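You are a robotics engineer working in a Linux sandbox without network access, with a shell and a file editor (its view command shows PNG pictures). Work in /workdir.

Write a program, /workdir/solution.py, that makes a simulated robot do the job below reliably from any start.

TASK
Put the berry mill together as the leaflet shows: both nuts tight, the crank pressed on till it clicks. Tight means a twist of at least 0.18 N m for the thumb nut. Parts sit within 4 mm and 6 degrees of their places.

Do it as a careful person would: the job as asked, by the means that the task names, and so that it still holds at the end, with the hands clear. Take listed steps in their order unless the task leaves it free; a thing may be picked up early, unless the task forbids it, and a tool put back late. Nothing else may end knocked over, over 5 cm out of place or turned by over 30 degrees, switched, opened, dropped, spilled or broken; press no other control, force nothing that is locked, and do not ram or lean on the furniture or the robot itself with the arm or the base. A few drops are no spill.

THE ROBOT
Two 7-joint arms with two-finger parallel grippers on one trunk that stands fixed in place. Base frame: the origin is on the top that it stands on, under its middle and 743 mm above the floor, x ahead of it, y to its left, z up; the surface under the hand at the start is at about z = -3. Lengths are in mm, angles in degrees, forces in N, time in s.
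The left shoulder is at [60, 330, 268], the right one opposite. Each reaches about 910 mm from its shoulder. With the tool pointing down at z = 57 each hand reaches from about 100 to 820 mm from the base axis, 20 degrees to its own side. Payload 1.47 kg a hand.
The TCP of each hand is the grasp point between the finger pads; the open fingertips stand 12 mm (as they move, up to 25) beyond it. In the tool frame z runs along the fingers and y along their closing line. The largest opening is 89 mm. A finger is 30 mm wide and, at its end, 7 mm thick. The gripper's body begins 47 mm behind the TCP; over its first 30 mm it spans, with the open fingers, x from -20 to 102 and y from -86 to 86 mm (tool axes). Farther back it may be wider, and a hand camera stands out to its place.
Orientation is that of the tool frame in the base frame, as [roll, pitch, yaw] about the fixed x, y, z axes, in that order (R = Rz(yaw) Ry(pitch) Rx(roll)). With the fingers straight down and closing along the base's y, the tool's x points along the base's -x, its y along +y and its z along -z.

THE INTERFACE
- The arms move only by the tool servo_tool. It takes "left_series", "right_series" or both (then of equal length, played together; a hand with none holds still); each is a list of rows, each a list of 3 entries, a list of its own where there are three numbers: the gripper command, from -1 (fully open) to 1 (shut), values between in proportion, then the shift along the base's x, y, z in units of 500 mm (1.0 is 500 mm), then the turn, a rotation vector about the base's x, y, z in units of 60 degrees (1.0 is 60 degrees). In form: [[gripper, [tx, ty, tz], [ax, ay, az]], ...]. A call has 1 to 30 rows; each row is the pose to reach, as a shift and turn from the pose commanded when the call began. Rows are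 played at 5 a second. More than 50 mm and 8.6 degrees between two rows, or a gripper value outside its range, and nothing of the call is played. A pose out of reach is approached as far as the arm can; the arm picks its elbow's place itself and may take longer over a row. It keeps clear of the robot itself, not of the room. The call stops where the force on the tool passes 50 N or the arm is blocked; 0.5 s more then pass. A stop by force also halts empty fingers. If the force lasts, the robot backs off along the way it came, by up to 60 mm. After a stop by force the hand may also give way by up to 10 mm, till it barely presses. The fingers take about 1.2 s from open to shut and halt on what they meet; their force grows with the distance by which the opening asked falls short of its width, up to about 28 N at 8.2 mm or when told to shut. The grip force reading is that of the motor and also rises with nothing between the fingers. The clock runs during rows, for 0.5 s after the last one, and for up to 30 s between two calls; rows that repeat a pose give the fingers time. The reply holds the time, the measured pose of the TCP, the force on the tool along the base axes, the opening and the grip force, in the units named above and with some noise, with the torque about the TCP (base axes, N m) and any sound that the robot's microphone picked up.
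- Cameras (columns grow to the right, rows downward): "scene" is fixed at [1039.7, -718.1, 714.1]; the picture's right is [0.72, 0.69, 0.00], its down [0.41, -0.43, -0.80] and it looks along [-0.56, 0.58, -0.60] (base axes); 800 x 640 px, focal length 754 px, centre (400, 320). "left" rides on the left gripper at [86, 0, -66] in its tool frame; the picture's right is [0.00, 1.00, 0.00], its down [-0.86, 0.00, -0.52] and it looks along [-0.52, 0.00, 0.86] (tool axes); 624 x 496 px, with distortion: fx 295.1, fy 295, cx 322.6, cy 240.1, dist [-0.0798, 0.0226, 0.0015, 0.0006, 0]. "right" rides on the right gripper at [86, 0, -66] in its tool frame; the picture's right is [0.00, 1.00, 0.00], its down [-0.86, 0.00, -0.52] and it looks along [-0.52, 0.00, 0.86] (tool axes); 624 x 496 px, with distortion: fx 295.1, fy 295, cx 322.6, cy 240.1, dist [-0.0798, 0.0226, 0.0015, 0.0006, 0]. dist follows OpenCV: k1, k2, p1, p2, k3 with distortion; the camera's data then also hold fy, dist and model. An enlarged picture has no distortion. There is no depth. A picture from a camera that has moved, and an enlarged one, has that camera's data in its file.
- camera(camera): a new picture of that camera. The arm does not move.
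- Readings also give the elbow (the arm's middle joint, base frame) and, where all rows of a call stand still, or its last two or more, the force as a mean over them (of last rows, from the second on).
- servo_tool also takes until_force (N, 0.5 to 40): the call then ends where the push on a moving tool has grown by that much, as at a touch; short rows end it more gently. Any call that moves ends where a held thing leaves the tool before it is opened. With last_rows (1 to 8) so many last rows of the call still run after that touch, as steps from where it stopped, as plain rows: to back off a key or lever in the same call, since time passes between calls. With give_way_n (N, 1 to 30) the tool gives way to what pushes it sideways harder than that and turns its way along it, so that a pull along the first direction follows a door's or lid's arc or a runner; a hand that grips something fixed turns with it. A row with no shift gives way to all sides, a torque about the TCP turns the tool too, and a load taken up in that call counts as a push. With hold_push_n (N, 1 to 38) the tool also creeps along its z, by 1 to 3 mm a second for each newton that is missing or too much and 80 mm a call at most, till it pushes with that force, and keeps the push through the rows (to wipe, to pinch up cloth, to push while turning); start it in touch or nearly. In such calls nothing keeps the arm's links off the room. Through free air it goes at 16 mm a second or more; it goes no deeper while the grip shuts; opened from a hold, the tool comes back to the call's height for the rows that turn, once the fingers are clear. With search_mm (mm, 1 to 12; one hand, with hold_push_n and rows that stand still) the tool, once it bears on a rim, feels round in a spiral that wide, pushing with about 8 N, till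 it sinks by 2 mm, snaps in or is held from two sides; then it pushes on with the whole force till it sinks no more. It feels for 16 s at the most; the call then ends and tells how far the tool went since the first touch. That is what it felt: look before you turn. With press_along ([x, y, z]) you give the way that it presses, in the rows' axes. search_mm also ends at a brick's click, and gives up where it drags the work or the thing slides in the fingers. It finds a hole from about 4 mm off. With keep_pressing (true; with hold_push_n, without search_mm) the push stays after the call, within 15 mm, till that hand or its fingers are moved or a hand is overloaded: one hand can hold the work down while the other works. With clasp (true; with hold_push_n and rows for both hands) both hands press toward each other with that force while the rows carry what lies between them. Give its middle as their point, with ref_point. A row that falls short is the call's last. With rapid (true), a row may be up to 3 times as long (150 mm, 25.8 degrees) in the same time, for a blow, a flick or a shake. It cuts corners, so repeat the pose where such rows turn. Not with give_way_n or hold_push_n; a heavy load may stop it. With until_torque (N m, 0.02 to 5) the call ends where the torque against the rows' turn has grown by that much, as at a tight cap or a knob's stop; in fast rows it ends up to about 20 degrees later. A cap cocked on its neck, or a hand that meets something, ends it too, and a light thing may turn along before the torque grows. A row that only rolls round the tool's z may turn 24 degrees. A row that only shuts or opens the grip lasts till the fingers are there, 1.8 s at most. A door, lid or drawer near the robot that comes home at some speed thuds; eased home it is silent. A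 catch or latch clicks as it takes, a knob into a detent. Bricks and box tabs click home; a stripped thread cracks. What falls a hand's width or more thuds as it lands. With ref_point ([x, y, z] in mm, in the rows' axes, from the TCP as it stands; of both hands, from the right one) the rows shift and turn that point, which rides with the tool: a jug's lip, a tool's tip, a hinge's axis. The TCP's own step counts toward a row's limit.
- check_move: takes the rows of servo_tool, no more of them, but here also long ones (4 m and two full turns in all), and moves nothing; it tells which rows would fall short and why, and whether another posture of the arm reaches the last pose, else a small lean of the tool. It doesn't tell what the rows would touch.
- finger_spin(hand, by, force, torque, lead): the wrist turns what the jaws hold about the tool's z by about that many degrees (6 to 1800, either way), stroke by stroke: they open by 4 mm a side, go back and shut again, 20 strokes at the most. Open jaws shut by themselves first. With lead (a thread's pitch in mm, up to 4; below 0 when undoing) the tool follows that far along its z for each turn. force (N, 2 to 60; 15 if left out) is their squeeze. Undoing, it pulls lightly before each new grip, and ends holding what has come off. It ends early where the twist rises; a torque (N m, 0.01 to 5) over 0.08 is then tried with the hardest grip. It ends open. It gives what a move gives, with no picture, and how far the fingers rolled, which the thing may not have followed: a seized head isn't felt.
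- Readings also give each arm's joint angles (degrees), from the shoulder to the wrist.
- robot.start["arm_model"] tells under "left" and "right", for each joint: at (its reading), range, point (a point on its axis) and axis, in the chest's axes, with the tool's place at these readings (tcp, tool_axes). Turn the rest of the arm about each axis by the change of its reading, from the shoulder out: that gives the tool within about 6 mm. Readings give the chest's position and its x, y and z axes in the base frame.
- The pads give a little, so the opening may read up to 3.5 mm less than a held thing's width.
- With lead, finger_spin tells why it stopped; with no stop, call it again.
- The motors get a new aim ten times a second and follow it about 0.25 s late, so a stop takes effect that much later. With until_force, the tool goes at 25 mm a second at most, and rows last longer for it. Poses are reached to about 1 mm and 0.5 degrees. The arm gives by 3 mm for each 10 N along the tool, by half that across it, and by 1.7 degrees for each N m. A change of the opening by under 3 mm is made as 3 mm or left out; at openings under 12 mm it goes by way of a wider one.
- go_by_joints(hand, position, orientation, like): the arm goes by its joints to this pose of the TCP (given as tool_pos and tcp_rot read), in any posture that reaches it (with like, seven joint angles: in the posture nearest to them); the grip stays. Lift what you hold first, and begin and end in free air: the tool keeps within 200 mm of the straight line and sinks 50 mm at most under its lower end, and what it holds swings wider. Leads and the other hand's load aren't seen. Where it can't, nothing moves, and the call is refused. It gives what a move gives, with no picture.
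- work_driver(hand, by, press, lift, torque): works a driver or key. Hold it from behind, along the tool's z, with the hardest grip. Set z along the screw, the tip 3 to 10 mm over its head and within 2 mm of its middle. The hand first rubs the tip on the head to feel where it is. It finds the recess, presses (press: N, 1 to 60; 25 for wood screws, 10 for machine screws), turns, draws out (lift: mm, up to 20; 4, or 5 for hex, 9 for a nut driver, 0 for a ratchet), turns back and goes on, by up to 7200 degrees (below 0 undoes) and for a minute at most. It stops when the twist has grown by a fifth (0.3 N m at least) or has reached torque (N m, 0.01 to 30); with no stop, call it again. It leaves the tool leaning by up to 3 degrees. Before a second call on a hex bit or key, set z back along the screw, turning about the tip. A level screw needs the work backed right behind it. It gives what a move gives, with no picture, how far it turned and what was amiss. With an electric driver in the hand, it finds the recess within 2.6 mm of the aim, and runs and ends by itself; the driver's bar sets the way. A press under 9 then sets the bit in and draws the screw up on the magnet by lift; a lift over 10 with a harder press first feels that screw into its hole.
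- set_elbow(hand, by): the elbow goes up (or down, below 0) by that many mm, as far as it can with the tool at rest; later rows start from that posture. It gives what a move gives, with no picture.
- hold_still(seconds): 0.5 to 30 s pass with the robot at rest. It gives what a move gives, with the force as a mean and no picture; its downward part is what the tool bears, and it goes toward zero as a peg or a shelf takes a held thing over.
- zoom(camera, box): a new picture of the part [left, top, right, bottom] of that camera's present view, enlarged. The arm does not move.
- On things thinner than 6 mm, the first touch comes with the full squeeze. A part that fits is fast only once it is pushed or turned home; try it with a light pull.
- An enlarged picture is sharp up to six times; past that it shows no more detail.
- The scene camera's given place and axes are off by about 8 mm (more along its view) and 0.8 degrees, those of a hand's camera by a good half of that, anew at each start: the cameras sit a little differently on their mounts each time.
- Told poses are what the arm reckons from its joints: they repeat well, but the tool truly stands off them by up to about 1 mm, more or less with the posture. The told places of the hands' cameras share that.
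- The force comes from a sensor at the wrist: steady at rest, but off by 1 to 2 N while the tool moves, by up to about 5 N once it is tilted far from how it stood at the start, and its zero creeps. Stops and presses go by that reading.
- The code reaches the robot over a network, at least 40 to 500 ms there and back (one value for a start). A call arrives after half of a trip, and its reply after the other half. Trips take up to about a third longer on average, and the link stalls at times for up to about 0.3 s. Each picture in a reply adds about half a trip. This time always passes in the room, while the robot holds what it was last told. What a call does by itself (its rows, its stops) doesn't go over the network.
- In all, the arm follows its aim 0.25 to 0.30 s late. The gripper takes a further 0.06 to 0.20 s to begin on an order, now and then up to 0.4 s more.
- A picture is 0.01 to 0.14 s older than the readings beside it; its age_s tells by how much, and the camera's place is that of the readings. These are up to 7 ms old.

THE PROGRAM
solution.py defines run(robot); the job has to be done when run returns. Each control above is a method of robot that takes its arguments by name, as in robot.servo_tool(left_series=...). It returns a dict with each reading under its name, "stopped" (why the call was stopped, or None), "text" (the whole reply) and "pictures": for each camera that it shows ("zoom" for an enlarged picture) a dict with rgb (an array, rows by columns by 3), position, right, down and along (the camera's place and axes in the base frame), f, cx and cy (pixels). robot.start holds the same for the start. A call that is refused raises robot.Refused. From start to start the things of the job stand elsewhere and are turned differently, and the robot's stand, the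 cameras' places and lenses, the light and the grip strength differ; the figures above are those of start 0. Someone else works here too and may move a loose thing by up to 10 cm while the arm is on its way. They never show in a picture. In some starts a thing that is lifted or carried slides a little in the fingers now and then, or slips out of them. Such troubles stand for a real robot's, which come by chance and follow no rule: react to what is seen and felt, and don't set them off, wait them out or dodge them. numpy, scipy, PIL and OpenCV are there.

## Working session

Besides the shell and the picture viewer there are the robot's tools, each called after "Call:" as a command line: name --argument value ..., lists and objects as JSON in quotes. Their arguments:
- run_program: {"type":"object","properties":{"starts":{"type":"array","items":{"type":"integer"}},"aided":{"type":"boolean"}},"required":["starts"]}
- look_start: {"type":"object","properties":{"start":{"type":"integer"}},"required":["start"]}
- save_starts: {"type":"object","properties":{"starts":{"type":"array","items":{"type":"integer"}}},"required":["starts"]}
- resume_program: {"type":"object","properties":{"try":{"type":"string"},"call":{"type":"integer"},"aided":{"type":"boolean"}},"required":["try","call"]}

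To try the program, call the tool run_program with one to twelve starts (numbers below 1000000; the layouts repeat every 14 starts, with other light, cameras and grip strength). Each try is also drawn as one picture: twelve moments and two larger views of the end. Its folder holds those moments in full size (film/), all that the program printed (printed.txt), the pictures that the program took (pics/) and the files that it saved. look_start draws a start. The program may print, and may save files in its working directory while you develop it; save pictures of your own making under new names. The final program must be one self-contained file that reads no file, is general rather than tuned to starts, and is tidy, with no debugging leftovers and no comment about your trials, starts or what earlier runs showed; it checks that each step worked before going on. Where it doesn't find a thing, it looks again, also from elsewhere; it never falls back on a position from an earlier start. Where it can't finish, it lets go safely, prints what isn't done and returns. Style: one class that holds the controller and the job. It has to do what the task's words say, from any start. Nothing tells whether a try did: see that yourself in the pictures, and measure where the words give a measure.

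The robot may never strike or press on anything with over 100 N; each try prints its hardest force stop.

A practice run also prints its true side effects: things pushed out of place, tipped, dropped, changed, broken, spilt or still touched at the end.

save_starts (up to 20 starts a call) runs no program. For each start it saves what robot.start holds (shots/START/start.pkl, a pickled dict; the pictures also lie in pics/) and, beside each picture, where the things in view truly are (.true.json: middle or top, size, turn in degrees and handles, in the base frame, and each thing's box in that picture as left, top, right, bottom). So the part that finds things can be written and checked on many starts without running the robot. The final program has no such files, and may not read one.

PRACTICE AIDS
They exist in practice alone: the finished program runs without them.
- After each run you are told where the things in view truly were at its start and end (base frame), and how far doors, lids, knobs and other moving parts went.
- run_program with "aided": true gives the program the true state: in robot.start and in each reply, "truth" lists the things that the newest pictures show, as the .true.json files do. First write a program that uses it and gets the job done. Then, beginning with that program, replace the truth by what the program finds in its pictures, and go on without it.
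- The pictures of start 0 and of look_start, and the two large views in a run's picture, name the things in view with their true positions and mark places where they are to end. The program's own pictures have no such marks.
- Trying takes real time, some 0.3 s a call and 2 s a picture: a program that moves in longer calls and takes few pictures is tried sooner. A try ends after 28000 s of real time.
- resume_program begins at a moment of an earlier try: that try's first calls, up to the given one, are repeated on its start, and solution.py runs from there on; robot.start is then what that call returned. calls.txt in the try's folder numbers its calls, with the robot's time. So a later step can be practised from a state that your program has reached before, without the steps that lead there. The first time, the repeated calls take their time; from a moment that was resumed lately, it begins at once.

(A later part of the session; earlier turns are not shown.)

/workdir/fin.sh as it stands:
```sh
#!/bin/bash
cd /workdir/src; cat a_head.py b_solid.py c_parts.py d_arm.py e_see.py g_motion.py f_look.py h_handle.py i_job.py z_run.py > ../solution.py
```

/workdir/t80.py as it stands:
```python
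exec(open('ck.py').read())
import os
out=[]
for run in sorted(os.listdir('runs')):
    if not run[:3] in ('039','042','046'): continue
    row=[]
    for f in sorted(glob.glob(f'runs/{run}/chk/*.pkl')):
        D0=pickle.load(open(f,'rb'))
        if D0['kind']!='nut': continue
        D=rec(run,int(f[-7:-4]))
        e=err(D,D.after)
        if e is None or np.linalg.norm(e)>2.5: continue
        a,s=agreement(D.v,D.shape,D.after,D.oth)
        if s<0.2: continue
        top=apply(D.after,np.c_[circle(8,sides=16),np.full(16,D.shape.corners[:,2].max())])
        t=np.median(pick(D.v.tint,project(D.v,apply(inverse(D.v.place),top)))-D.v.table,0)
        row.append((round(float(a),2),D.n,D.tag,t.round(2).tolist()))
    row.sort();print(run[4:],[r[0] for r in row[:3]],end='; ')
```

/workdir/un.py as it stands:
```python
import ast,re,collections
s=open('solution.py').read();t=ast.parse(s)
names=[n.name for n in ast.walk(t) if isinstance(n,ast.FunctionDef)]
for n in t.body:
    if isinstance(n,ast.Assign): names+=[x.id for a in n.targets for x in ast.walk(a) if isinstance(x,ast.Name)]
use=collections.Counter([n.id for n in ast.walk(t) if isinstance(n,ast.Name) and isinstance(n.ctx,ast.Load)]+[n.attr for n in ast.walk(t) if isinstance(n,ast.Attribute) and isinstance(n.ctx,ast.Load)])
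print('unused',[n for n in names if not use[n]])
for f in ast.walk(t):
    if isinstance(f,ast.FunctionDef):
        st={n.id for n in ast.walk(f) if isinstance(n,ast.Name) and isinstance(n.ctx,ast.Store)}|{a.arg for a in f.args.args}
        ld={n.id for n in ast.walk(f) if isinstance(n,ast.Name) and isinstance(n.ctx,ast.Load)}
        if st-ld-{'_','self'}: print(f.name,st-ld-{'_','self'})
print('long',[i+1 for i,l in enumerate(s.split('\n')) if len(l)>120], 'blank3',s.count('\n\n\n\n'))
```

```bash
cd /workdir && cat src/i_job.py src/z_run.py; grep -n -B4 -A4 "SHORT FAIL" runs/046_start2816/dev.txt | sed -E "s/ q \[[^]]*\]//" | cut -c1-190 | head -30
```

```text
    # ------------------------------------------------ a site for the frame

    def strain(self, site, limit):
        """The cost of the hardest step with the frame at the site; inf if that is over the limit."""
        around = self.room + solid(thing for thing in self.things if thing.kind in dict(IN_CRADLE))
        parts = [next(thing for thing in self.things if thing.kind is kind) for kind, _ in STEPS]
        mill = [(self.frame.shape, site)] + [
            (part.shape, site @ self.sized(seats[len(seats) // 2])) for part, (_, seats) in zip(parts, STEPS)]
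        hardest = 0.0
        for step in (0, *range(len(STEPS), 0, -1)):
            ways = (self.ways_to_press(site, mill + around) if step == len(STEPS)
                    else self.ways_to_fit(parts[step], STEPS[step][1], mill[:step + 1], around))
            if not ways or ways[0].cost > limit:
                return np.inf
            hardest = max(hardest, ways[0].cost)
        return hardest

    def sweep_of(self, site):
        """The frame's base at places along its way to the site."""
        base = build([box((-100, 100), (-75, 75), (0, 120), BROWN)], self.scale)
        return [(base, blend(self.frame.place, site, share)) for share in np.linspace(1, 0, 7, endpoint=False)]

    def in_the_way(self, things, bodies, room):
        return [thing for thing in things for points in [apply(thing.place, skin(thing.shape))]
                if body_gaps(points[None], np.zeros(len(points)), bodies)[0] < room]

    def choose_site(self):
        """A place to which the frame is easily drawn and where the work is easily done, or None."""
        start, space = self.frame.place, build(WORK_SPACE, self.scale)
        fixed = self.room[1:] + solid(thing for thing in self.things if thing.kind is CRADLE)
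        rim = skin(build([box((-100, 100), (-75, 75), (4, 5), BROWN)], self.scale))
        room = min(body_gaps(apply(start, rim)[None], np.zeros(len(rim)), fixed)[0] - 1, 15)
        sites = []
        for offset, yaw in itertools.product(plan_grid((0, 0, 0), 7, 50.0), range(-180, 180, 20)):
            site = moved(start @ turn(Z, yaw), offset)
            if 250 < site[0, 3] < 750 and abs(site[1, 3]) < 400 and inside(self.outline, site[:3, 3]) > 150:
                swept = self.sweep_of(site)
                if body_gaps(carried(np.array([p for _, p in swept]), rim), np.zeros(len(rim)), fixed).min() > room:
                    sites.append((np.linalg.norm(offset) / 150 + abs(yaw) / 60, swept + [(space, site)]))
        best, least, spare = None, np.inf, 40
        for effort, swept in sorted(sites, key=lambda pair: pair[0]):
            site, effort = swept[-1][1], effort + 0.5 * len(self.in_the_way(self.loose(), swept, 8))
            if spare and least - effort > 1.5:
                total = effort + self.strain(site, min(least - effort, HARDEST - 1))
                spare -= best is not None
                if total < least:
                    best, least = site, total
            elif not spare:
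                break
        return best

    def drag(self, site):
        """Draws the frame, which is too heavy to lift, toward the site by one of its walls."""
        frame, ways = self.frame, []
        distance, angle = apart(frame.place, site)
        for share, hand in itertools.product((1.0, 0.5), HANDS):
            goal = blend(frame.place, site, share * min(1, 200 / (distance + 1), 60 / (angle + 1)))
            beyond = goal @ turn(Z, np.clip(gap(frame.place, goal)[5], -8, 8))
            places = [blend(frame.place, goal, part) for part in (0, 0.25, 0.5, 0.75)] + [beyond, goal]
            options = []
            for grip in FRAME.grips:
                hold = self.hold_of(grip)
                at = frame.place @ hold
                chain = [moved(at @ shift(z=-60), 50 * Z), at @ shift(z=-60), at @ shift(z=-25), at]
                chain += [moved(place @ hold, 4 * Z) for place in places] + [goal @ hold, goal @ hold @ shift(z=-70)]
                options.append(Record(thing=frame, grip=grip, goal=goal, chain=np.array(chain),
                                      opening=self.spread(grip, 26), cost=6 * (1 - share)))
            ways += self.free_ways(hand, options, self.bodies(frame))
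        way = self.begin(cheapest(ways))
        self.reach_for(way)
        if not self.glide(way.hand, *way.chain[4:7], speed=70, wait=0):
            self.glide(way.hand, *way.chain[7:-1], speed=70)
        self.set_grip(way.hand, way.opening)
        self.way_out[way.hand] = [self.aim[way.hand] @ shift(z=-70)]
        self.place_at(frame, self.tool(way.hand) @ inverse(self.hold_of(way.grip)))
        self.withdraw(way.hand)
        self.find_again(frame)

    def place_frame(self):
        """Sees to it that the frame stands where the hands can do every step."""
        site, space = None, build(WORK_SPACE, self.scale)
        for _ in range(10):
            if self.strain(self.frame.place, HARDEST) <= HARDEST:
                self.keep_clear = [(space, self.frame.place)]
                return
            if site is None or max(apart(site, self.frame.place)) < 6:
                site = self.choose_site()
            if site is None:
                break
            self.keep_clear = self.sweep_of(site) + [(space, site)]
            for thing in self.in_the_way(self.loose(), self.keep_clear[:-1], 14):
                if thing.kind not in dict(IN_CRADLE):
                    self.relay(thing, self.ways_to_fit(thing, thing.kind.seats, [(self.frame.shape, site)], self.room))
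            self.drag(site)
        raise RuntimeError("the frame cannot be brought to a place where it can be worked on")

    # ---------------------------------------------------------- the steps

    def fetch(self, kind, seats):
        """Picks up a part of the kind so that it can be fitted, moving it or others first if need be."""
        parts = [thing for thing in self.loose() if thing.kind is kind]
        for _ in range(5):
            puts = self.ways_to_fit_now(parts[0], seats, parts)
            ways = cheapest(way for part in parts for way in self.ways_to_fetch(part, part.place, puts))
            if ways:
                return self.take(ways)
            if not (puts and any(self.relay(part, puts) for part in sorted(parts, key=self.flips))):
                self.make_room(parts[0], None if puts else seats)
        raise RuntimeError(f"the {kind.name} cannot be picked up for fitting")

    def make_room(self, part, seats):
        """Moves away a loose thing that keeps the hands from the seats or, without seats, from the part."""
        def opens(without):
            if seats:
                return self.ways_to_fit_now(part, seats, without)
            return any(self.ways_to_take(hand, part, part.place, part.kind.pinches, without) for hand in HANDS)

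        spot = (self.frame if seats else part).place[:3, 3]
        others = sorted((thing for thing in self.loose() if thing is not part),
                        key=lambda thing: np.linalg.norm(thing.place[:3, 3] - spot))
        singly, jointly = [thing for thing in others if opens([thing])], others if opens(others) else []
        for thing in jointly[::-1]:
            rest = [each for each in jointly if each is not thing]
            jointly = rest if opens(rest) else jointly
        if not any(self.relay(thing) for thing in singly or jointly):
            stuck = [*singly, *jointly, part][0] if seats else part
            stuck.lost = True
            if bottom(stuck.shape, stuck.place) < self.table + 30 and not (seats and stuck is part):
                self.draw_out(stuck)
            raise RuntimeError(f"the hands could not get at the {part.kind.name} or its seat")

    def insert(self, hand, seats):
        """Leads the held part into one of the seats, by sight and at the last by touch."""
        thing, kind = self.load[hand], self.load[hand].kind
        way = self.begin(way for grip in (self.grip_in_use(thing), thing.grip)
                         for way in self.ways_to_fit_now(thing, seats, hands=[hand], grips=[grip]))

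        def sighted():
            self.sight(hand, self.frame, 3.0)
            self.check_hold(hand)
            return np.array([self.frame.place @ self.sized(shift(*offset) @ way.path.seat) @ turn(Z, way.twin)
                             @ inverse(thing.hold) for offset in kind.way])

        chain = sighted()
        for aside in (0, 0, 0) if kind.search else (0, -1.5, 1.5, -3, 3):
            self.way_out[hand] = [chain[0]]
            self.glide(hand, chain[1], speed=70)
            chain = sighted() @ shift(x=aside)
            for step in range(1, len(chain) - 1):
                if self.touch(hand, chain[step], force=4):
                    break
                self.way_out[hand].insert(0, chain[step])
            else:
                if self.feel_in(hand, chain[-1], unit((chain[-1] - chain[-2])[:3, 3])):
                    return
            self.withdraw(hand)
        raise RuntimeError(f"the {kind.name} does not go into its seat")

    def feel_in(self, hand, goal, inward):
        """The last of a part's way, groping about if it stands on the seat's rim; tells whether it went in."""
        kind = self.load[hand].kind
        for push in (0, kind.search) if kind.search else (0,):
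            self.touch(hand, moved(goal, kind.feel * inward), speed=12)
            if push:
                self.glide(hand, self.aim[hand], wait=3, hold_push_n=push, search_mm=4, press_along=inward.tolist())
            if (goal - self.unloaded(hand))[:3, 3] @ inward < 3 and (kind is not NUT or self.start_thread(hand)):
                if kind is PAN:
                    self.touch(hand, moved(self.aim[hand], -10 * Z - 3 * inward), speed=8)
                    self.touch(hand, moved(self.aim[hand], 0.5 * Z + 5 * inward), speed=5)
                return True
        return False

    def start_thread(self, hand):
        """Gives the held nut half a turn on its stud; tells whether it then withstands a light pull."""
        start = self.aim[hand]
        self.glide(hand, start @ turn(Z, STROKE), speed=200, hold_push_n=3)
        self.glide(hand, self.aim[hand])
        if self.touch(hand, moved(self.aim[hand], 5 * Z), speed=8):
            return True
        self.glide(hand, moved(start, 5 * Z), speed=200)
        return False

    def put_in(self, kind, seats):
        """Sets a part of the kind into one of the seats; returns that part."""
        hand = self.fetch(kind, seats)
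        part, self.load[hand].seats = self.load[hand], seats
        self.insert(hand, seats)
        self.release(hand)
        if kind is NUT:
            self.note_seated(part)
        elif not self.check_seat(part, hand):
            raise RuntimeError(f"the {kind.name} is not in its seat")
        return part

    def tighten(self, nut):
        """Turns a nut down its stud, stroke by stroke, till it is tight on its cap."""
        way = self.begin(cheapest(way for hand in HANDS for way in self.ways_to_take(
            hand, nut, nut.place, NUT.grips, after=NUT.after)))
        self.reach_for(way)
        hand, start = way.hand, self.aim[way.hand]
        for _ in range(22):
            reply = self.call("finger_spin", hand=hand, by=STROKE, force=15, torque=NUT_TORQUE, lead=1.0)
            self.aim[hand], self.opening[hand] = self.tool(hand), self.width(hand)
            self.way_out[hand] = [self.aim[hand] @ shift(z=-60)]
            if "torque asked for" in (reply["stopped"] or ""):
                break
            start = pose((start[:3, 3] + self.aim[hand][:3, 3]) / 2, start[:3, :3])
            start[2, 3] = self.aim[hand][2, 3] - 0.2
            self.glide(hand, start @ turn(Z, STROKE / 2), start, speed=230)
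        else:
            self.miss(nut, "does not get tight")
        self.withdraw(hand)
        self.check_seat(nut, hand)
        self.note_seated(nut)
        if nut.lost or nut.seat[2, 3] > nut.seats[0][2, 3] + 4:
            raise RuntimeError("the nut is not down on its cap")

    def fit(self, kind, seats):
        """Does what is left of one of the leaflet's steps."""
        part = next((part for part in self.mill() if part.seats is seats), None) or self.put_in(kind, seats)
        if kind is NUT:
            self.tighten(part)

    def begin_press(self, pushes):
        """Brings both hands to the start of one of the pushes, in whichever order that works; returns that push."""
        for push in pushes[:3]:
            for first, second in itertools.permutations((push.brace, push)):
                with contextlib.suppress(RuntimeError):
                    self.begin([first])
                    self.begin([second], alone=False)
                    return push
        raise RuntimeError("the hands find no free way to press the crank on")

    def press_crank(self):
        """Presses the crank on till it clicks, while the other hand holds the frame from the far side."""
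        crank = next(part for part in self.things if part.kind is CRANK)
        push = self.begin_press(self.ways_to_press(self.frame.place, self.bodies(), crank.seat[0, 3]))
        brace, axis = push.brace, self.frame.place[:3, 0]
        self.heard.clear()
        for way, toward in ((brace, axis), (push, -axis)):
            self.way_out[way.hand] = [way.chain[1], way.chain[0]]
            self.glide(way.hand, way.chain[1] @ shift(z=-45))
            if self.touch(way.hand, way.chain[1], force=5):
                raise RuntimeError("the fingers do not get beside the mill")
            if not self.touch(way.hand, moved(way.chain[1], (24 + crank.kind.play[0]) * toward), speed=10):
                raise RuntimeError("the fingers do not meet the mill")
        for force in (8, 14, 20, 26, 32, 38, 38):
            if not self.clicked():
                self.glide(push.hand, self.aim[push.hand], wait=5, hold_push_n=force, press_along=(-axis).tolist())
        self.glide(push.hand, push.chain[1], speed=40)
        self.aim[push.hand] = self.unloaded(push.hand)
        self.withdraw(push.hand)
        self.withdraw(brace.hand)
        if not self.clicked():
            raise RuntimeError("the crank has not clicked")

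    def clicked(self):
        return any(word in sound for sound in self.heard for word in ("snap", "click"))

    # ------------------------------------------------------ the whole job

    def free_hands(self):
        for hand in HANDS:
            self.withdraw(hand)
            if self.load[hand]:
                self.set_down(hand)

    def persist(self, step, *arguments, attempts=14):
        """Does a step; after a mishap, frees the hands, finds what was lost and tries again."""
        for _ in range(attempts):
            try:
                self.free_hands()
                for thing in self.things:
                    if thing.lost:
                        self.find_again(thing)
                return step(*arguments)
            except self.mishaps as mishap:
                print(f"Trouble: {mishap}.")
        raise RuntimeError("a step keeps failing")

    def stand_clear(self):
        """Lets go of everything, safely, and folds the arms away."""
        for hand in HANDS:
            with contextlib.suppress(*self.mishaps):
                self.free_hands()
            with contextlib.suppress(*self.mishaps):
                self.lower(hand)
        for hand in [*self.rest] * 2:
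            with contextlib.suppress(*self.mishaps):
                self.make_way_for(other(hand))

    def build_mill(self):
        to_do = [f"fitting the {kind.name}" for kind, _ in STEPS] + ["pressing the crank on"]
        try:
            self.survey()
            self.persist(self.place_frame, attempts=5)
            for kind, seats in STEPS:
                self.persist(self.fit, kind, seats)
                to_do.pop(0)
            self.persist(self.press_crank, attempts=4)
            to_do.pop(0)
        except self.mishaps as trouble:
            print(f"Giving up: {trouble}.")
        finally:
            self.stand_clear()
            print("Not done: " + ", ".join(to_do) + "." if to_do else "The mill is put together.")


def run(robot):
    MillBuilder(robot).build_mill()
459- . 437 servo {'hold_pu': 14, 'press_a': [0.1, -1.0, 0.0]}  l [495.0, 32.5, 107.6] F [-2.7, 13.3, 4.2] w 0.0  
460- . 438 servo {'hold_pu': 20, 'press_a': [0.1, -1.0, 0.0]}  l [495.3, 32.4, 107.6] F [-6.4, 18.8, 6.7] w 0.0  
461- . 439 servo {'hold_pu': 26, 'press_a': [0.1, -1.0, 0.0]}  l [495.3, 31.5, 108.1] F [-10.0, 26.1, 11.5] w 0.0  ['heard: snap']
462- . 440 servo   l [490.3, 43.2, 110.2] F [0.5, 0.5, 0.0] w 0.0  
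463:SHORT FAIL left [10.5  1.2] [492.  53. 107.]
464- . 441 servo   l [492.4, 53.0, 197.5] F [0.5, 0.5, -0.2] w 0.0  
465- . 442 servo   r [510.4, -201.1, 197.8] F [-0.4, 0.1, -0.4] w 0.0  
466-END pan[0,-1,2] lon[-1,0,0]y1 sho[-1,0,0] cap[-1,-1,0] cap[0,0,0] hop[-1,-1,0] nut[0,1,2] nut[0,-1,2] cra[1,2,0]y2
467- . 446 go_by   l [413.8, 449.8, 271.1] F [0.8, 0.4, 0.0] w 0.0  
```

```bash
cd /workdir && export OMP_NUM_THREADS=1 OPENBLAS_NUM_THREADS=1 && sed -i "s/row.sort();print(run\[4:\],\[r\[0\] for r in row\[:3\]\],end='; ')/row.sort();sys.stdout.write(f'{run[9:]} {[r[0] for r in row[:2]]}; ')/" t80.py; python t80.py; echo; cat src/h_handle.py
```

```text
200 [0.63, 0.71]; 201 [0.84, 0.87]; 202 [0.89, 0.9]; 203 [0.86, 0.87]; 204 [0.84, 0.86]; 205 [0.87, 0.89]; 206 [0.66, 0.67]; 209 [0.88, 0.9]; 2807 [0.69, 0.73]; 2808 [0.55, 0.58]; 2809 [0.83, 0.89]; 2810 [0.85, 0.9]; 2811 [0.79, 0.79]; 2812 [0.78, 0.79]; 2813 [0.96, 0.98]; 2814 [0.65, 0.69]; 2807 [0.69, 0.71]; 2813 [0.86, 0.87]; 2815 [0.72, 0.78]; 2816 [0.86, 0.92]; 2817 [0.84, 0.87]; 2818 [0.6, 0.62]; 2819 [0.85, 0.86]; 2820 [0.57, 0.57]; 

    # ---------------------------------------------------------- planning
    # A way is a chain of tool poses with an opening and a cost; a way that works also has a hand and postures.

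    def sized(self, p):
        """A pose given in the parts' nominal sizes, at this mill's scale."""
        return pose(p[:3, 3] * self.scale, p[:3, :3])

    def hold_of(self, grip, twin=0):
        """The tool's pose in the part's frame for a grip."""
        back = fingertip(grip.width * self.scale) * grip.rotation[:, 2]
        return turn(Z, twin) @ pose(grip.tips * self.scale - back, grip.rotation)

    def grip_in_use(self, thing):
        """The grip as the part now lies in the fingers."""
        tips = inverse(thing.hold) @ shift(z=fingertip(thing.grip.width * self.scale))
        return Record(rotation=tips[:3, :3], tips=tips[:3, 3] / self.scale, width=thing.grip.width, cost=0.0)

    def spread(self, grip, play):
        return min(grip.width * self.scale + play, WIDEST)

    def hand_gaps(self, chains, opening, bodies, enough=10.0):
        """The room that the gripper has to spare along each chain."""
        balls = hand_balls(opening)
        gaps = body_gaps(carried(chains.reshape(-1, 4, 4), balls), 1.1 * balls[:, 3] - 0.35, bodies, enough)
        return gaps.reshape(len(chains), -1).min(1)

    def free_ways(self, hand, ways, bodies, least=0.5, partner=None):
        """Those of the ways that the hand can follow with `least` room to spare, the cheapest first."""
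        clear = []
        for opening in {way.opening for way in ways}:
            some = [way for way in ways if way.opening == opening]
            chains = np.array([way.chain for way in some])
            stretch = np.linalg.norm(chains[..., :3, 3] - WRIST * chains[..., :3, 2] - shoulder(hand), axis=2).max(1)
            near = np.flatnonzero((stretch < FULL_STRETCH) & (chains[..., 2, 2].max(1) < 0.3))
            for i, room in zip(near, self.hand_gaps(chains[near], opening, bodies, least + 8) if len(near) else ()):
                if room > least:
                    lean, cramp = 1 + chains[i, :, 2, 2].max(), np.clip(150 - chains[i, :, 0, 3].min(), 0, 120)
                    some[i].cost += (least + 8 - room) / 16 + 2.5 * lean + cramp / 40
                    for barred in self.out_of_reach[hand]:
                        unlike = np.linalg.norm((chains[i] - barred) * (60, 60, 60, 1), axis=(1, 2)).min()
                        some[i].cost += max(4 - unlike / 15, 0)
                    clear.append(some[i])
        if not clear:
            return []
        costs, postures = self.postures(hand, np.array([way.chain for way in clear]), bodies, partner)
        for way, cost, joints in zip(clear, costs, postures):
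            way.cost, way.joints, way.hand = way.cost + cost, joints, hand
        return cheapest(way for way in clear if np.isfinite(way.cost))

    def ways_to_take(self, hand, thing, place, grips, without=(), after=()):
        """Ways to the thing at a place and off with it: as the hand came, or out of the frame as the part went in."""
        kind, ways = thing.kind, []
        local = inverse(self.frame.place) @ place
        in_frame = ((np.abs(apply(local, thing.shape.corners)[:, :2] / self.scale) < (97, 72)).all(1).any()
                    and abs(local[2, 3] / self.scale - kind.seats[0][2, 3]) < 25)
        exits = np.subtract(kind.way[-2::-1], kind.way[-1]) @ self.frame.place[:3, :3].T
        for grip, twin in itertools.product(grips, kind.twins):
            at = place @ self.hold_of(grip, twin)
            cost = grip.cost + 0.7 * thing.tried.count(grip) + 0.3 * self.parked(hand)
            for play, back, extra in ((26, 120, 0.0), (12, 120, 0.7), (12, 80, 2.0)):
                start = moved(at @ shift(z=-back), back * max(0.8 + at[2, 2], 0) * Z)
                chain = [start, at @ shift(z=-60), at @ shift(z=-25), at] + [at @ move for move in after]
                chain += [moved(at, offset) for offset in exits] if in_frame else [moved(at, 20 * Z), start]
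                ways.append(Record(thing=thing, grip=grip, chain=np.array(chain),
                                   opening=self.spread(grip, play), cost=cost + extra))
        return self.free_ways(hand, ways, self.bodies(thing, *without) + [(thing.shape, place)])

    def ways_to_put(self, hand, kind, grips, paths, bodies, after=(), least=0.5):
        """Ways to lead a part along one of the paths, each with its `places`, and to let go of it there."""
        ways = []
        for grip, twin in itertools.product(grips, kind.twins):
            hold = self.hold_of(grip, twin)
            for path in paths:
                chain = path.places @ hold
                chain = np.concatenate([chain, chain[-1] @ np.array([*after, shift(z=-60)])])
                ways.append(Record(path=path, grip=grip, twin=twin, chain=chain, opening=self.spread(grip, 5),
                                   cost=path.cost))
        return self.free_ways(hand, ways, bodies, least)

    def ways_to_fit(self, thing, seats, mill, around, hands=HANDS, grips=None):
        """Ways to set the part into one of the seats; `mill` and `around` are bodies, the frame the first."""
        kind, points, paths = thing.kind, skin(thing.shape), []
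        for seat in seats:
            places = np.array([mill[0][1] @ self.sized(shift(*offset) @ seat) for offset in kind.way])
            if body_gaps(carried(places, points), np.zeros(len(points)), around[1:]).min() > 4:
                paths.append(Record(seat=seat, places=places, cost=apart(seat, np.eye(4))[1] / 60))
        return cheapest(way for hand in hands for way in self.ways_to_put(
            hand, kind, grips or kind.grips, paths, mill + around, kind.after, -1.5 if grips else 0.5))

    def ways_to_fit_now(self, thing, seats, without=(), **choice):
        return self.ways_to_fit(thing, seats, solid(self.mill()), self.bodies(thing, *self.mill(), *without), **choice)

    def ways_to_fetch(self, thing, place, puts):
        """Ways to take the thing at a place with a hand and a grip that suit one of the ways to put it."""
        ways = []
        for hand in HANDS:
            costs = {put.grip: put.cost for put in puts[::-1] if put.hand == hand}
            for way in self.ways_to_take(hand, thing, place, costs):
                way.cost += costs[way.grip]
                ways.append(way)
        return cheapest(ways)

    def flips(self, thing):
        """How often the thing has to be turned over before it lies as it should."""
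        return min(thing.kind.faces, key=lambda face: min(
            (thing.place @ turn(Z, twin))[2, :3] @ face[0] for twin in thing.kind.twins))[1]

    def free_spots(self, thing):
        """Spots on the table with room for the thing, out of the work's way; near and roomy ones first."""
        spots = plan_grid((400, 0, self.table + 12), 9, 45.0)
        spots = spots[[inside(self.outline, spot) > thing.shape.radius + 30 for spot in spots]]
        gaps = body_gaps(spots[:, None], [thing.shape.radius], self.bodies(thing)[1:], 70.0)
        wanted = (gaps > 18) & (body_gaps(spots[:, None], [thing.shape.radius], self.keep_clear) > 0)
        costs = (np.linalg.norm(spots - thing.place[:3, 3], axis=1) / 300 - gaps / 35
                 + np.linalg.norm(spots - (400, 0, 0), axis=1) / 200)
        return spots[wanted][np.argsort(costs[wanted])]

    def ways_to_pinch(self, thing, place):
        return cheapest(way for hand in HANDS for way in self.ways_to_take(hand, thing, place, thing.kind.pinches))

    def ways_to_lay(self, thing, takes, down):
        """Yields ways to lay the thing on its side `down` with one of the takes' grips, each with its `take`."""
        kind, bodies = thing.kind, self.bodies(thing)
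        takes = {(take.hand, take.grip): take for take in takes[::-1]}
        handy = sorted(takes.values(), key=lambda take: take.cost - 4 * max(
            self.hold_of(take.grip, twin)[:3, 2] @ down for twin in kind.twins))
        for spot in self.free_spots(thing)[:45]:
            goals = [resting(thing.shape, down, yaw, spot, self.table)
                     for yaw in np.arange(0, 360 / len(kind.twins) if abs(down[2]) == 1 else 360, 30)]
            paths = [Record(goal=goal, places=np.array([moved(goal, lift * Z) for lift in (110, 50, 3)]), cost=0.0)
                     for goal in goals]
            ways = [way for hand in HANDS for way in self.ways_to_put(
                hand, kind, [take.grip for take in handy if take.hand == hand][:12], paths, bodies)]
            for way in ways:
                way.take = takes[way.hand, way.grip]
                way.cost += way.take.cost
            yield from cheapest({way.path: way for way in cheapest(ways)[::-1]}.values())

    def way_to_lay(self, thing, takes, puts=None, most_flips=2):
        """A way to lay the thing on the table with one of the takes' grips, or None.
        With puts, it has to lie so that it can be turned over further, or picked up for one of them."""
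        def leads_on(place, flips):
            if flips:
                return self.way_to_lay(thing, self.ways_to_pinch(thing, place), None, flips - 1)
            return any(fetch.cost < 9 for fetch in self.ways_to_fetch(thing, place, puts))

        for down, flips in sorted(thing.kind.faces, key=lambda face: face[1]):
            ways = self.ways_to_lay(thing, takes, down) if flips <= most_flips else ()
            for way in itertools.islice(ways, 20 if flips else None):
                if not puts or leads_on(way.path.goal, flips):
                    return way
        return None

    def ways_to_press(self, site, bodies, hub=84.0):
        """Ways for one hand's shut fingers to the crank's hub, each with a `brace` for the other hand opposite."""
        def ways(hand, x, partner):
            side, found = np.sign(x), []
            for lean, tilt in itertools.product((*FAN, 60, -60), (0, 20, 40)):
                at = (site @ self.sized(shift(x, -21, 99.6)) @ turn(X, lean) @ shift(14 * side)
                      @ facing_down(90 + 90 * side, tilt) @ shift(15, 0, (2 if tilt else 9) - fingertip(0)))
                found.append(Record(chain=np.array([at @ shift(z=-90), at]), opening=0.0, cost=tilt / 40))
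            return self.free_ways(hand, found, bodies, partner=partner)

        pushes = []
        for hand in HANDS:
            for push in ways(hand, hub + 27, column(other(hand)))[:3]:
                for brace in ways(other(hand), -80, self.figure(hand, push.joints[-1]))[:1]:
                    push.brace, push.cost = brace, max(push.cost, brace.cost)
                    pushes.append(push)
        return cheapest(pushes)

    # ----------------------------------------------- taking and putting

    def follow(self, way, slack):
        """Shifts a way onto its thing as that is seen now; breaks off if it has moved too far for that."""
        before = way.thing.place
        self.sight(way.hand, way.thing, slack)
        if max(apart(before, way.thing.place)) > 2 * slack:
            raise RuntimeError(f"the {way.thing.kind.name} has been moved")
        way.chain = way.thing.place @ inverse(before) @ way.chain

    def reach_for(self, way):
        """From the start of a way, closes the fingers on its thing."""
        hand, thing = way.hand, way.thing
        self.check_neighbours(hand)
        self.follow(way, 7.0)
        self.way_out[hand] = [way.chain[0]]
        self.glide(hand, way.chain[1])
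        self.follow(way, 3.0)
        self.way_out[hand] = [way.chain[1], way.chain[0]]
        stopped = self.glide(hand, way.chain[3], until_force=8)
        if stopped or apart(self.tool(hand), way.chain[3])[0] > 4:
            self.out_of_reach[hand].append(way.chain[3])
            thing.lost = stopped not in (None, FALLS_SHORT)
            raise RuntimeError(f"the open fingers do not get round the {thing.kind.name}")
        self.follow(way, 2.5)
        self.set_grip(hand, 0)
        thing.tried.append(way.grip)
        if not -4.5 < self.width(hand) - way.grip.width * self.scale < 2.5:
            self.set_grip(hand, way.opening)
            self.miss(thing, "is not between the fingers as it should be")

    def take(self, ways):
        """Picks up a part by one of the ways; returns the hand."""
        way = self.begin(ways)
        hand, thing = way.hand, way.thing
        self.reach_for(way)
        thing.grip, thing.hold = way.grip, inverse(self.hold_of(way.grip))
        self.load[hand], self.way_out[hand] = thing, list(way.chain[4:])
        if self.glide(hand, way.chain[4], until_force=9) not in (None, FALLS_SHORT):
            self.release(hand)
            if thing.kind is NUT and thing.seats:
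                self.note_seated(thing)
            raise RuntimeError(f"the {thing.kind.name} is stuck")
        self.withdraw(hand)
        self.check_hold(hand)
        return hand

    def release(self, hand):
        """Opens the fingers as far as there is room and draws them off the part."""
        thing, chain = self.load[hand], np.array([[self.aim[hand], self.aim[hand] @ shift(z=-25)]])
        roomy = [play for play in (16, 10) if self.hand_gaps(chain, self.spread(thing.grip, play), self.bodies()) > 1]
        self.load[hand], self.way_out[hand] = None, [self.aim[hand] @ shift(z=-60)]
        self.set_grip(hand, self.spread(thing.grip, max(roomy, default=5)))
        self.withdraw(hand)

    def lay(self, way):
        """Sets the held part on the table."""
        hand, thing = self.begin([way]).hand, self.load[way.hand]
        goal = way.path.goal @ turn(Z, way.twin)
        at = goal @ inverse(thing.hold)
        self.way_out[hand] = [way.chain[0]]
        self.glide(hand, moved(at, 60 * Z))
        if not self.touch(hand, moved(at, 8 * Z), force=4):
            self.touch(hand, moved(at, -5 * Z), speed=12)
        self.release(hand)
        thing.place = goal
        self.sight(hand, thing, 6.0)

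    def set_down(self, hand):
        """Frees a hand of what it holds."""
        thing = self.load[hand]
        self.feel_hold(hand)
        way = self.way_to_lay(thing, [Record(hand=hand, grip=self.grip_in_use(thing), cost=0.0),
                                      Record(hand=hand, grip=thing.grip, cost=5.0)])
        if way is None:
            raise RuntimeError(f"there is no place to set the {thing.kind.name} down")
        self.lay(way)

    def lower(self, hand):
        """Where no better way is left: lowers what the hand holds till it rests on something, and lets go."""
        if self.load[hand]:
            self.touch(hand, moved(self.aim[hand], (self.table - self.aim[hand][2, 3]) * Z), force=4)
            self.release(hand)

    def relay(self, thing, puts=None):
        """Lays a loose thing in a better place or on a better side; tells whether there is a way to do that."""
        flips, takes = self.flips(thing), self.ways_to_pinch(thing, thing.place)
        for most_flips in range(max(flips - 1, 0), flips + 1):
            way = (puts and self.way_to_lay(thing, takes, puts, most_flips)
                   or self.way_to_lay(thing, takes, None, most_flips))
            if way:
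                self.take([way.take])
                self.lay(way)
                return True
        return False

    def pulls_into_the_open(self, thing):
        """Level shifts that the thing is free to make, each with a cost; those toward room and the middle first."""
        middle, points = apply(thing.place, thing.shape.middle), apply(thing.place, skin(thing.shape)) + 2 * Z
        pulls = np.c_[circle(60, sides=16), np.zeros(16)]
        room = np.array([body_gaps(points + share * pulls[:, None], np.zeros(len(points)), self.bodies(thing)[1:], 60.0)
                         for share in (0, 0.15, 0.4, 0.7, 1)])
        costs = np.linalg.norm(middle + pulls - (400, 0, 0), axis=1) / 40 - room[-1] / 10
        return [(pulls[i], costs[i]) for i in np.argsort(costs)
                if room[:, i].min() > min(room[0, i], 0) - 1 and inside(self.outline, middle + pulls[i]) > 40]

    def draw_out(self, thing):
        """Draws a thing that the fingers cannot get round toward the open, with their tips on its top."""
        eye = apply(thing.place, thing.shape.middle) + 2000 * Z
        rays = plan_grid((0, 0, -2000), 3, thing.shape.radius / 6)
        depth, normals, _, _ = cast(solid([thing]), eye, rays)
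        tops = sorted((eye + depth[:, None] * rays)[normals[:, 2] > 0.9],
                      key=lambda top: np.linalg.norm((top - eye)[:2]) - 2 * top[2])
        ways, pulls = [], self.pulls_into_the_open(thing)[:4]
        for hand in HANDS:
            options = []
            for top, heading, tilt, (pull, cost) in itertools.product(tops[:2], range(0, 360, 30), (0, 20, 40), pulls):
                at = moved(facing_down(heading, tilt) @ shift(-12 * (tilt > 0), 0, -fingertip(0)), top + 4 * Z)
                chain = [moved(at, step) for step in (100 * Z, 20 * Z, 0 * Z, pull, pull + 80 * Z)]
                options.append(Record(chain=np.array(chain), opening=0.0, cost=cost + tilt / 10, pull=pull))
            ways += self.free_ways(hand, options, self.bodies())
        way = self.begin(cheapest(ways))
        self.way_out[way.hand] = [way.chain[0]]
        self.glide(way.hand, way.chain[1])
        if self.touch(way.hand, moved(way.chain[2], -12 * Z), speed=12):
            self.glide(way.hand, moved(self.aim[way.hand], way.pull), speed=25, hold_push_n=8, press_along=[0, 0, -1])
            self.way_out[way.hand] = [moved(self.aim[way.hand], 80 * Z)]
        self.withdraw(way.hand)
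```

```bash
cd /workdir && ./fin.sh && python un.py; cp solution.py final_v2.py; wc solution.py; awk 'length>120' solution.py | wc -l; grep -n "open(\|pickle\|truth\|print(" solution.py
```

```text
unused ['run', '__init__']
long [] blank3 0
  2346  15233 127113 solution.py
0
2004:    def pulls_into_the_open(self, thing):
2021:        ways, pulls = [], self.pulls_into_the_open(thing)[:4]
2314:                print(f"Trouble: {mishap}.")
2339:            print(f"Giving up: {trouble}.")
2342:            print("Not done: " + ", ".join(to_do) + "." if to_do else "The mill is put together.")
```

Call:
run_program --starts '[2821,2822,2823,2824,2825,2826,2827,2828]'

```text
start 2821: the program ran to its end; ended at 1194 s after 508 calls; force stops 0; side effects: none; picture: runs/047_start2821/film.png
truly, at the start (base frame, mm): mill frame middle [404.0, 14.0, 68.0], turned 46.0 degrees; juice pan middle [272.0, 144.0, 15.0], turned 46.0 degrees; long-shafted roller middle [507.0, 390.0, 25.0], turned 130.0 degrees; short-shafted roller middle [564.0, 345.0, 25.0], turned 130.0 degrees; bearing cap middle [347.0, 199.0, 12.0], turned 49.0 degrees; bearing cap middle [292.0, 367.0, 12.0], turned 59.0 degrees; wooden hopper middle [139.0, -83.0, 42.0], turned -51.0 degrees; thumb nut middle [519.0, 106.0, 6.0], turned -15.0 degrees; thumb nut middle [682.0, 446.0, 6.0], turned 26.0 degrees; crank middle [274.0, -128.0, 9.0], turned -141.0 degrees; leaflet middle [593.0, -99.0, 135.0], turned -137.0 degrees; roller cradle middle [540.0, 374.0, 8.0], turned -140.0 degrees
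truly, at the end (base frame, mm): mill frame middle [356.0, 104.0, 68.0], turned 41.0 degrees; juice pan middle [367.0, 90.0, 30.0], turned 41.0 degrees; long-shafted roller middle [379.0, 97.0, 96.0], turned -49.0 degrees; short-shafted roller middle [342.0, 120.0, 96.0], turned 131.0 degrees; bearing cap middle [311.0, 65.0, 116.0], turned 41.0 degrees; bearing cap middle [401.0, 144.0, 116.0], turned 41.0 degrees; wooden hopper middle [356.0, 105.0, 140.0], turned -139.0 degrees; thumb nut middle [310.0, 65.0, 137.0], turned -66.0 degrees; thumb nut middle [402.0, 144.0, 137.0], turned -42.0 degrees; crank middle [462.0, 169.0, 65.0], turned -50.0 degrees
The mill is put together.

start 2822: the program ran to its end; ended at 1070 s after 442 calls; force stops 0; side effects: none; picture: runs/047_start2822/film.png
truly, at the start (base frame, mm): mill frame middle [491.0, -247.0, 66.0], turned 8.0 degrees; juice pan middle [603.0, -43.0, 15.0], turned 129.0 degrees; long-shafted roller middle [277.0, -122.0, 24.0], turned -84.0 degrees; short-shafted roller middle [255.0, -56.0, 24.0], turned -84.0 degrees; bearing cap middle [412.0, -42.0, 12.0], turned -56.0 degrees; bearing cap middle [189.0, 75.0, 12.0], turned 18.0 degrees; wooden hopper middle [912.0, -210.0, 41.0], turned -112.0 degrees; thumb nut middle [329.0, -276.0, 6.0], turned -137.0 degrees; thumb nut middle [540.0, 95.0, 6.0], turned 21.0 degrees; crank middle [851.0, -69.0, 9.0], turned -6.0 degrees; leaflet middle [613.0, 232.0, 127.0], turned -7.0 degrees; roller cradle middle [259.0, -91.0, 8.0], turned 6.0 degrees
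truly, at the end (base frame, mm): mill frame middle [485.0, -249.0, 66.0], turned 7.0 degrees; juice pan middle [487.0, -266.0, 29.0], turned 6.0 degrees; long-shafted roller middle [500.0, -267.0, 93.0], turned -83.0 degrees; short-shafted roller middle [483.0, -230.0, 93.0], turned -83.0 degrees; bearing cap middle [427.0, -256.0, 113.0], turned -173.0 degrees; bearing cap middle [544.0, -242.0, 113.0], turned 7.0 degrees; wooden hopper middle [486.0, -249.0, 136.0], turned -173.0 degrees; thumb nut middle [543.0, -242.0, 133.0], turned -26.0 degrees; thumb nut middle [427.0, -256.0, 133.0], turned 177.0 degrees; crank middle [605.0, -254.0, 63.0], turned 143.0 degrees
Trouble: the left arm was stopped on its way.
The mill is put together.

start 2823: the program ran to its end; ended at 1206 s after 540 calls; force stops 0; side effects: none; picture: runs/047_start2823/film.png
truly, at the start (base frame, mm): mill frame middle [157.0, -66.0, 65.0], turned -108.0 degrees; juice pan middle [373.0, -201.0, 15.0], turned 122.0 degrees; long-shafted roller middle [189.0, 137.0, 24.0], turned -164.0 degrees; short-shafted roller middle [251.0, 169.0, 24.0], turned -164.0 degrees; bearing cap middle [337.0, 155.0, 11.0], turned -19.0 degrees; bearing cap middle [429.0, 63.0, 11.0], turned -158.0 degrees; wooden hopper middle [189.0, -540.0, 41.0], turned 178.0 degrees; thumb nut middle [489.0, -35.0, 6.0], turned 18.0 degrees; thumb nut middle [270.0, -112.0, 6.0], turned 98.0 degrees; crank middle [256.0, -379.0, 9.0], turned -73.0 degrees; leaflet middle [620.0, -234.0, 131.0], turned -107.0 degrees; roller cradle middle [216.0, 159.0, 8.0], turned -74.0 degrees
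truly, at the end (base frame, mm): mill frame middle [288.0, -108.0, 65.0], turned -115.0 degrees; juice pan middle [273.0, -101.0, 29.0], turned -115.0 degrees; long-shafted roller middle [265.0, -110.0, 93.0], turned 155.0 degrees; short-shafted roller middle [307.0, -115.0, 93.0], turned -25.0 degrees; bearing cap middle [264.0, -161.0, 112.0], turned 65.0 degrees; bearing cap middle [312.0, -55.0, 112.0], turned -115.0 degrees; wooden hopper middle [288.0, -107.0, 136.0], turned -115.0 degrees; thumb nut middle [313.0, -54.0, 133.0], turned -140.0 degrees; thumb nut middle [264.0, -161.0, 133.0], turned 13.0 degrees; crank middle [220.0, -207.0, 62.0], turned 154.0 degrees
Trouble: the crank does not go into its seat.
The mill is put together.

start 2824: the program ran to its end; ended at 1130 s after 455 calls; force stops 0; side effects: none; picture: runs/047_start2824/film.png
truly, at the start (base frame, mm): mill frame middle [149.0, 70.0, 62.0], turned 106.0 degrees; juice pan middle [368.0, -388.0, 13.0], turned -92.0 degrees; long-shafted roller middle [198.0, 307.0, 21.0], turned -163.0 degrees; short-shafted roller middle [258.0, 340.0, 21.0], turned -163.0 degrees; bearing cap middle [379.0, 247.0, 9.0], turned -2.0 degrees; bearing cap middle [448.0, 198.0, 9.0], turned -134.0 degrees; wooden hopper middle [474.0, 23.0, 38.0], turned -51.0 degrees; thumb nut middle [524.0, 257.0, 4.0], turned -58.0 degrees; thumb nut middle [379.0, 579.0, 4.0], turned 138.0 degrees; crank middle [402.0, -217.0, 7.0], turned -107.0 degrees; leaflet middle [682.0, 114.0, 124.0], turned -83.0 degrees; roller cradle middle [224.0, 330.0, 6.0], turned -73.0 degrees
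truly, at the end (base frame, mm): mill frame middle [149.0, 70.0, 62.0], turned 106.0 degrees; juice pan middle [165.0, 75.0, 27.0], turned 106.0 degrees; short-shafted roller middle [131.0, 64.0, 89.0], turned -164.0 degrees; bearing cap middle [133.0, 125.0, 108.0], turned -74.0 degrees; bearing cap middle [165.0, 14.0, 108.0], turned -74.0 degrees; wooden hopper middle [149.0, 70.0, 131.0], turned -74.0 degrees; thumb nut middle [134.0, 125.0, 128.0], turned -173.0 degrees; thumb nut middle [165.0, 15.0, 128.0], turned -15.0 degrees; crank middle [136.0, 186.0, 59.0], turned -163.0 degrees; roller cradle middle [225.0, 330.0, 6.0], turned -73.0 degrees
The mill is put together.

start 2825: the program ran to its end; ended at 926 s after 426 calls; force stops 0; side effects: none; picture: runs/047_start2825/film.png
truly, at the start (base frame, mm): mill frame middle [522.0, -68.0, 65.0], turned 170.0 degrees; juice pan middle [556.0, -292.0, 16.0], turned 22.0 degrees; long-shafted roller middle [220.0, -71.0, 25.0], turned -101.0 degrees; short-shafted roller middle [219.0, -3.0, 25.0], turned -101.0 degrees; bearing cap middle [129.0, 129.0, 12.0], turned 151.0 degrees; bearing cap middle [260.0, 133.0, 12.0], turned 110.0 degrees; wooden hopper middle [845.0, -254.0, 41.0], turned 143.0 degrees; thumb nut middle [506.0, 92.0, 7.0], turned -141.0 degrees; thumb nut middle [309.0, -235.0, 7.0], turned -121.0 degrees; crank middle [730.0, -113.0, 10.0], turned 17.0 degrees; leaflet middle [536.0, 246.0, 130.0], turned -21.0 degrees; roller cradle middle [213.0, -38.0, 9.0], turned -11.0 degrees
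truly, at the end (base frame, mm): mill frame middle [525.0, -68.0, 65.0], turned 170.0 degrees; juice pan middle [528.0, -52.0, 30.0], turned 170.0 degrees; long-shafted roller middle [516.0, -46.0, 92.0], turned 80.0 degrees; short-shafted roller middle [522.0, -87.0, 92.0], turned -100.0 degrees; bearing cap middle [469.0, -57.0, 111.0], turned 169.0 degrees; bearing cap middle [582.0, -78.0, 111.0], turned 169.0 degrees; wooden hopper middle [526.0, -68.0, 134.0], turned 170.0 degrees; thumb nut middle [581.0, -78.0, 131.0], turned -167.0 degrees; thumb nut middle [468.0, -57.0, 131.0], turned -107.0 degrees; crank middle [414.0, -28.0, 63.0], turned 78.0 degrees
The mill is put together.

start 2826: the program ran to its end; ended at 1235 s after 489 calls; force stops 0; side effects: none; picture: runs/047_start2826/film.png
truly, at the start (base frame, mm): mill frame middle [355.0, -199.0, 62.0], turned -85.0 degrees; juice pan middle [469.0, -398.0, 12.0], turned -15.0 degrees; long-shafted roller middle [122.0, -81.0, 21.0], turned -158.0 degrees; short-shafted roller middle [180.0, -41.0, 21.0], turned -158.0 degrees; bearing cap middle [23.0, 148.0, 8.0], turned -62.0 degrees; bearing cap middle [320.0, 16.0, 8.0], turned -128.0 degrees; wooden hopper middle [604.0, -566.0, 38.0], turned -135.0 degrees; thumb nut middle [276.0, 97.0, 3.0], turned -115.0 degrees; thumb nut middle [363.0, 49.0, 3.0], turned 78.0 degrees; crank middle [693.0, -88.0, 5.0], turned -60.0 degrees; leaflet middle [505.0, 165.0, 128.0], turned -39.0 degrees
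truly, at the end (base frame, mm): mill frame middle [444.0, -199.0, 62.0], turned -83.0 degrees; juice pan middle [425.0, -201.0, 26.0], turned -83.0 degrees; long-shafted roller middle [426.0, -214.0, 90.0], turned -173.0 degrees; bearing cap middle [452.0, -257.0, 109.0], turned -83.0 degrees; bearing cap middle [437.0, -141.0, 109.0], turned -83.0 degrees; wooden hopper middle [445.0, -200.0, 133.0], turned -83.0 degrees; thumb nut middle [451.0, -257.0, 130.0], turned -170.0 degrees; thumb nut middle [437.0, -141.0, 130.0], turned 57.0 degrees; crank middle [439.0, -319.0, 59.0], turned -174.0 degrees
The mill is put together.

start 2827: the program ran to its end; ended at 1061 s after 471 calls; force stops 0; side effects: none; picture: runs/047_start2827/film.png
truly, at the start (base frame, mm): mill frame middle [502.0, -193.0, 62.0], turned 142.0 degrees; juice pan middle [733.0, -145.0, 9.0], turned -28.0 degrees; long-shafted roller middle [174.0, -41.0, 18.0], turned -134.0 degrees; short-shafted roller middle [213.0, 22.0, 18.0], turned -134.0 degrees; bearing cap middle [444.0, 21.0, 5.0], turned -66.0 degrees; bearing cap middle [132.0, 190.0, 5.0], turned 105.0 degrees; wooden hopper middle [913.0, -158.0, 36.0], turned -163.0 degrees; thumb nut middle [592.0, 73.0, -1.0], turned -53.0 degrees; thumb nut middle [366.0, 7.0, -1.0], turned 44.0 degrees; crank middle [722.0, 21.0, 2.0], turned 1.0 degrees; leaflet middle [559.0, 248.0, 120.0], turned -18.0 degrees; roller cradle middle [187.0, -6.0, 1.0], turned -44.0 degrees
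truly, at the end (base frame, mm): mill frame middle [502.0, -194.0, 62.0], turned 142.0 degrees; juice pan middle [513.0, -180.0, 24.0], turned 142.0 degrees; long-shafted roller middle [505.0, -169.0, 91.0], turned 52.0 degrees; short-shafted roller middle [491.0, -211.0, 91.0], turned 52.0 degrees; bearing cap middle [551.0, -231.0, 111.0], turned -38.0 degrees; bearing cap middle [454.0, -156.0, 111.0], turned 142.0 degrees; wooden hopper middle [503.0, -193.0, 136.0], turned 142.0 degrees; thumb nut middle [453.0, -156.0, 133.0], turned -93.0 degrees; thumb nut middle [551.0, -231.0, 133.0], turned -126.0 degrees; crank middle [416.0, -101.0, 59.0], turned -126.0 degrees
Trouble: the cap has slipped out of the fingers.
Trouble: the cap is not where it was.
The mill is put together.

start 2828: the program ran to its end; ended at 1056 s after 443 calls; force stops 0; side effects: none; picture: runs/047_start2828/film.png
truly, at the start (base frame, mm): mill frame middle [406.0, 66.0, 64.0], turned -68.0 degrees; juice pan middle [608.0, -76.0, 14.0], turned 23.0 degrees; long-shafted roller middle [179.0, -105.0, 22.0], turned -105.0 degrees; short-shafted roller middle [183.0, -36.0, 22.0], turned -105.0 degrees; bearing cap middle [406.0, -130.0, 10.0], turned 32.0 degrees; bearing cap middle [146.0, 101.0, 10.0], turned -63.0 degrees; wooden hopper middle [829.0, -193.0, 39.0], turned -172.0 degrees; thumb nut middle [47.0, 246.0, 5.0], turned -119.0 degrees; thumb nut middle [201.0, 201.0, 5.0], turned 113.0 degrees; crank middle [664.0, 87.0, 8.0], turned -1.0 degrees; leaflet middle [368.0, 331.0, 130.0], turned -4.0 degrees; roller cradle middle [174.0, -70.0, 7.0], turned -15.0 degrees
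truly, at the end (base frame, mm): mill frame middle [405.0, 66.0, 64.0], turned -68.0 degrees; juice pan middle [390.0, 59.0, 28.0], turned -68.0 degrees; long-shafted roller middle [392.0, 47.0, 91.0], turned -158.0 degrees; short-shafted roller middle [424.0, 74.0, 91.0], turned 22.0 degrees; bearing cap middle [384.0, 119.0, 110.0], turned 112.0 degrees; bearing cap middle [427.0, 12.0, 110.0], turned -68.0 degrees; wooden hopper middle [406.0, 66.0, 133.0], turned -68.0 degrees; thumb nut middle [427.0, 12.0, 131.0], turned 25.0 degrees; thumb nut middle [383.0, 120.0, 131.0], turned 134.0 degrees; crank middle [431.0, -51.0, 61.0], turned 24.0 degrees
The mill is put together.
```

```bash
cd /workdir && ls runs/047_start2822; grep -n -i "stop" runs/047_start2822/calls.txt | grep -v "touch\|torque" | cut -c1-260 | head; head -5 runs/047_start2822/calls.txt | cut -c1-200; cat src/c_parts.py | sed -n 1,168p | grep -n "seats\|STEPS" 
```

```text
calls.txt
film
film.png
pics
printed.txt
solution.py
1 0.2 s zoom
2 0.6 s zoom
3 0.9 s zoom
4 5.7 s go_by_joints
5 9.1 s go_by_joints
86:def kind(name, solids, grips=(), pinches=(), faces=((-Z, 0),), twins=(0,), seats=(), way=(), feel=4.0,
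93:    seats, way: its places in the frame, and the offsets by which it comes there.
100:                  twins=twins, seats=list(seats), way=list(way), feel=feel, search=search, after=list(after),
110:                seats=[shift(0, slot, 99.6)], way=[(0, 0, 85), (0, 0, 45), (0, 0, drop)], feel=0.0,
127:           faces=((-Z, 0), (Y, 1), (Z, 2), (X, 2), (-X, 2)), seats=[shift(0, -4.5, 12.5)],
136:           seats=[shift(x, 0, 106.6) for x in (-62, 62)], way=[(0, 0, 85), (0, 0, 40), (0, 0, 0)], search=8)
141:           seats=[shift(x, 0, 133.1) for x in (-62, 62)], way=[(0, 0, 70), (0, 0, 30), (0, 0, 9)], search=6,
150:              seats=[shift(0, 0, 100.3)], way=[(0, 0, 90), (0, 0, 50), (0, 0, 0)], search=5)
155:             faces=((Y, 0), (-Y, 0)), seats=[shift(82, -21, 99.6) @ turn(X, angle) for angle in range(-90, 91, 15)],
162:STEPS = [(PAN, PAN.seats), (SHORT_ROLLER, SHORT_ROLLER.seats), (LONG_ROLLER, LONG_ROLLER.seats),
163:         (CAP, CAP.seats[:1]), (CAP, CAP.seats[1:]), (NUT, NUT.seats[:1]), (NUT, NUT.seats[1:]),
164:         (HOPPER, HOPPER.seats), (CRANK, CRANK.seats)]
```

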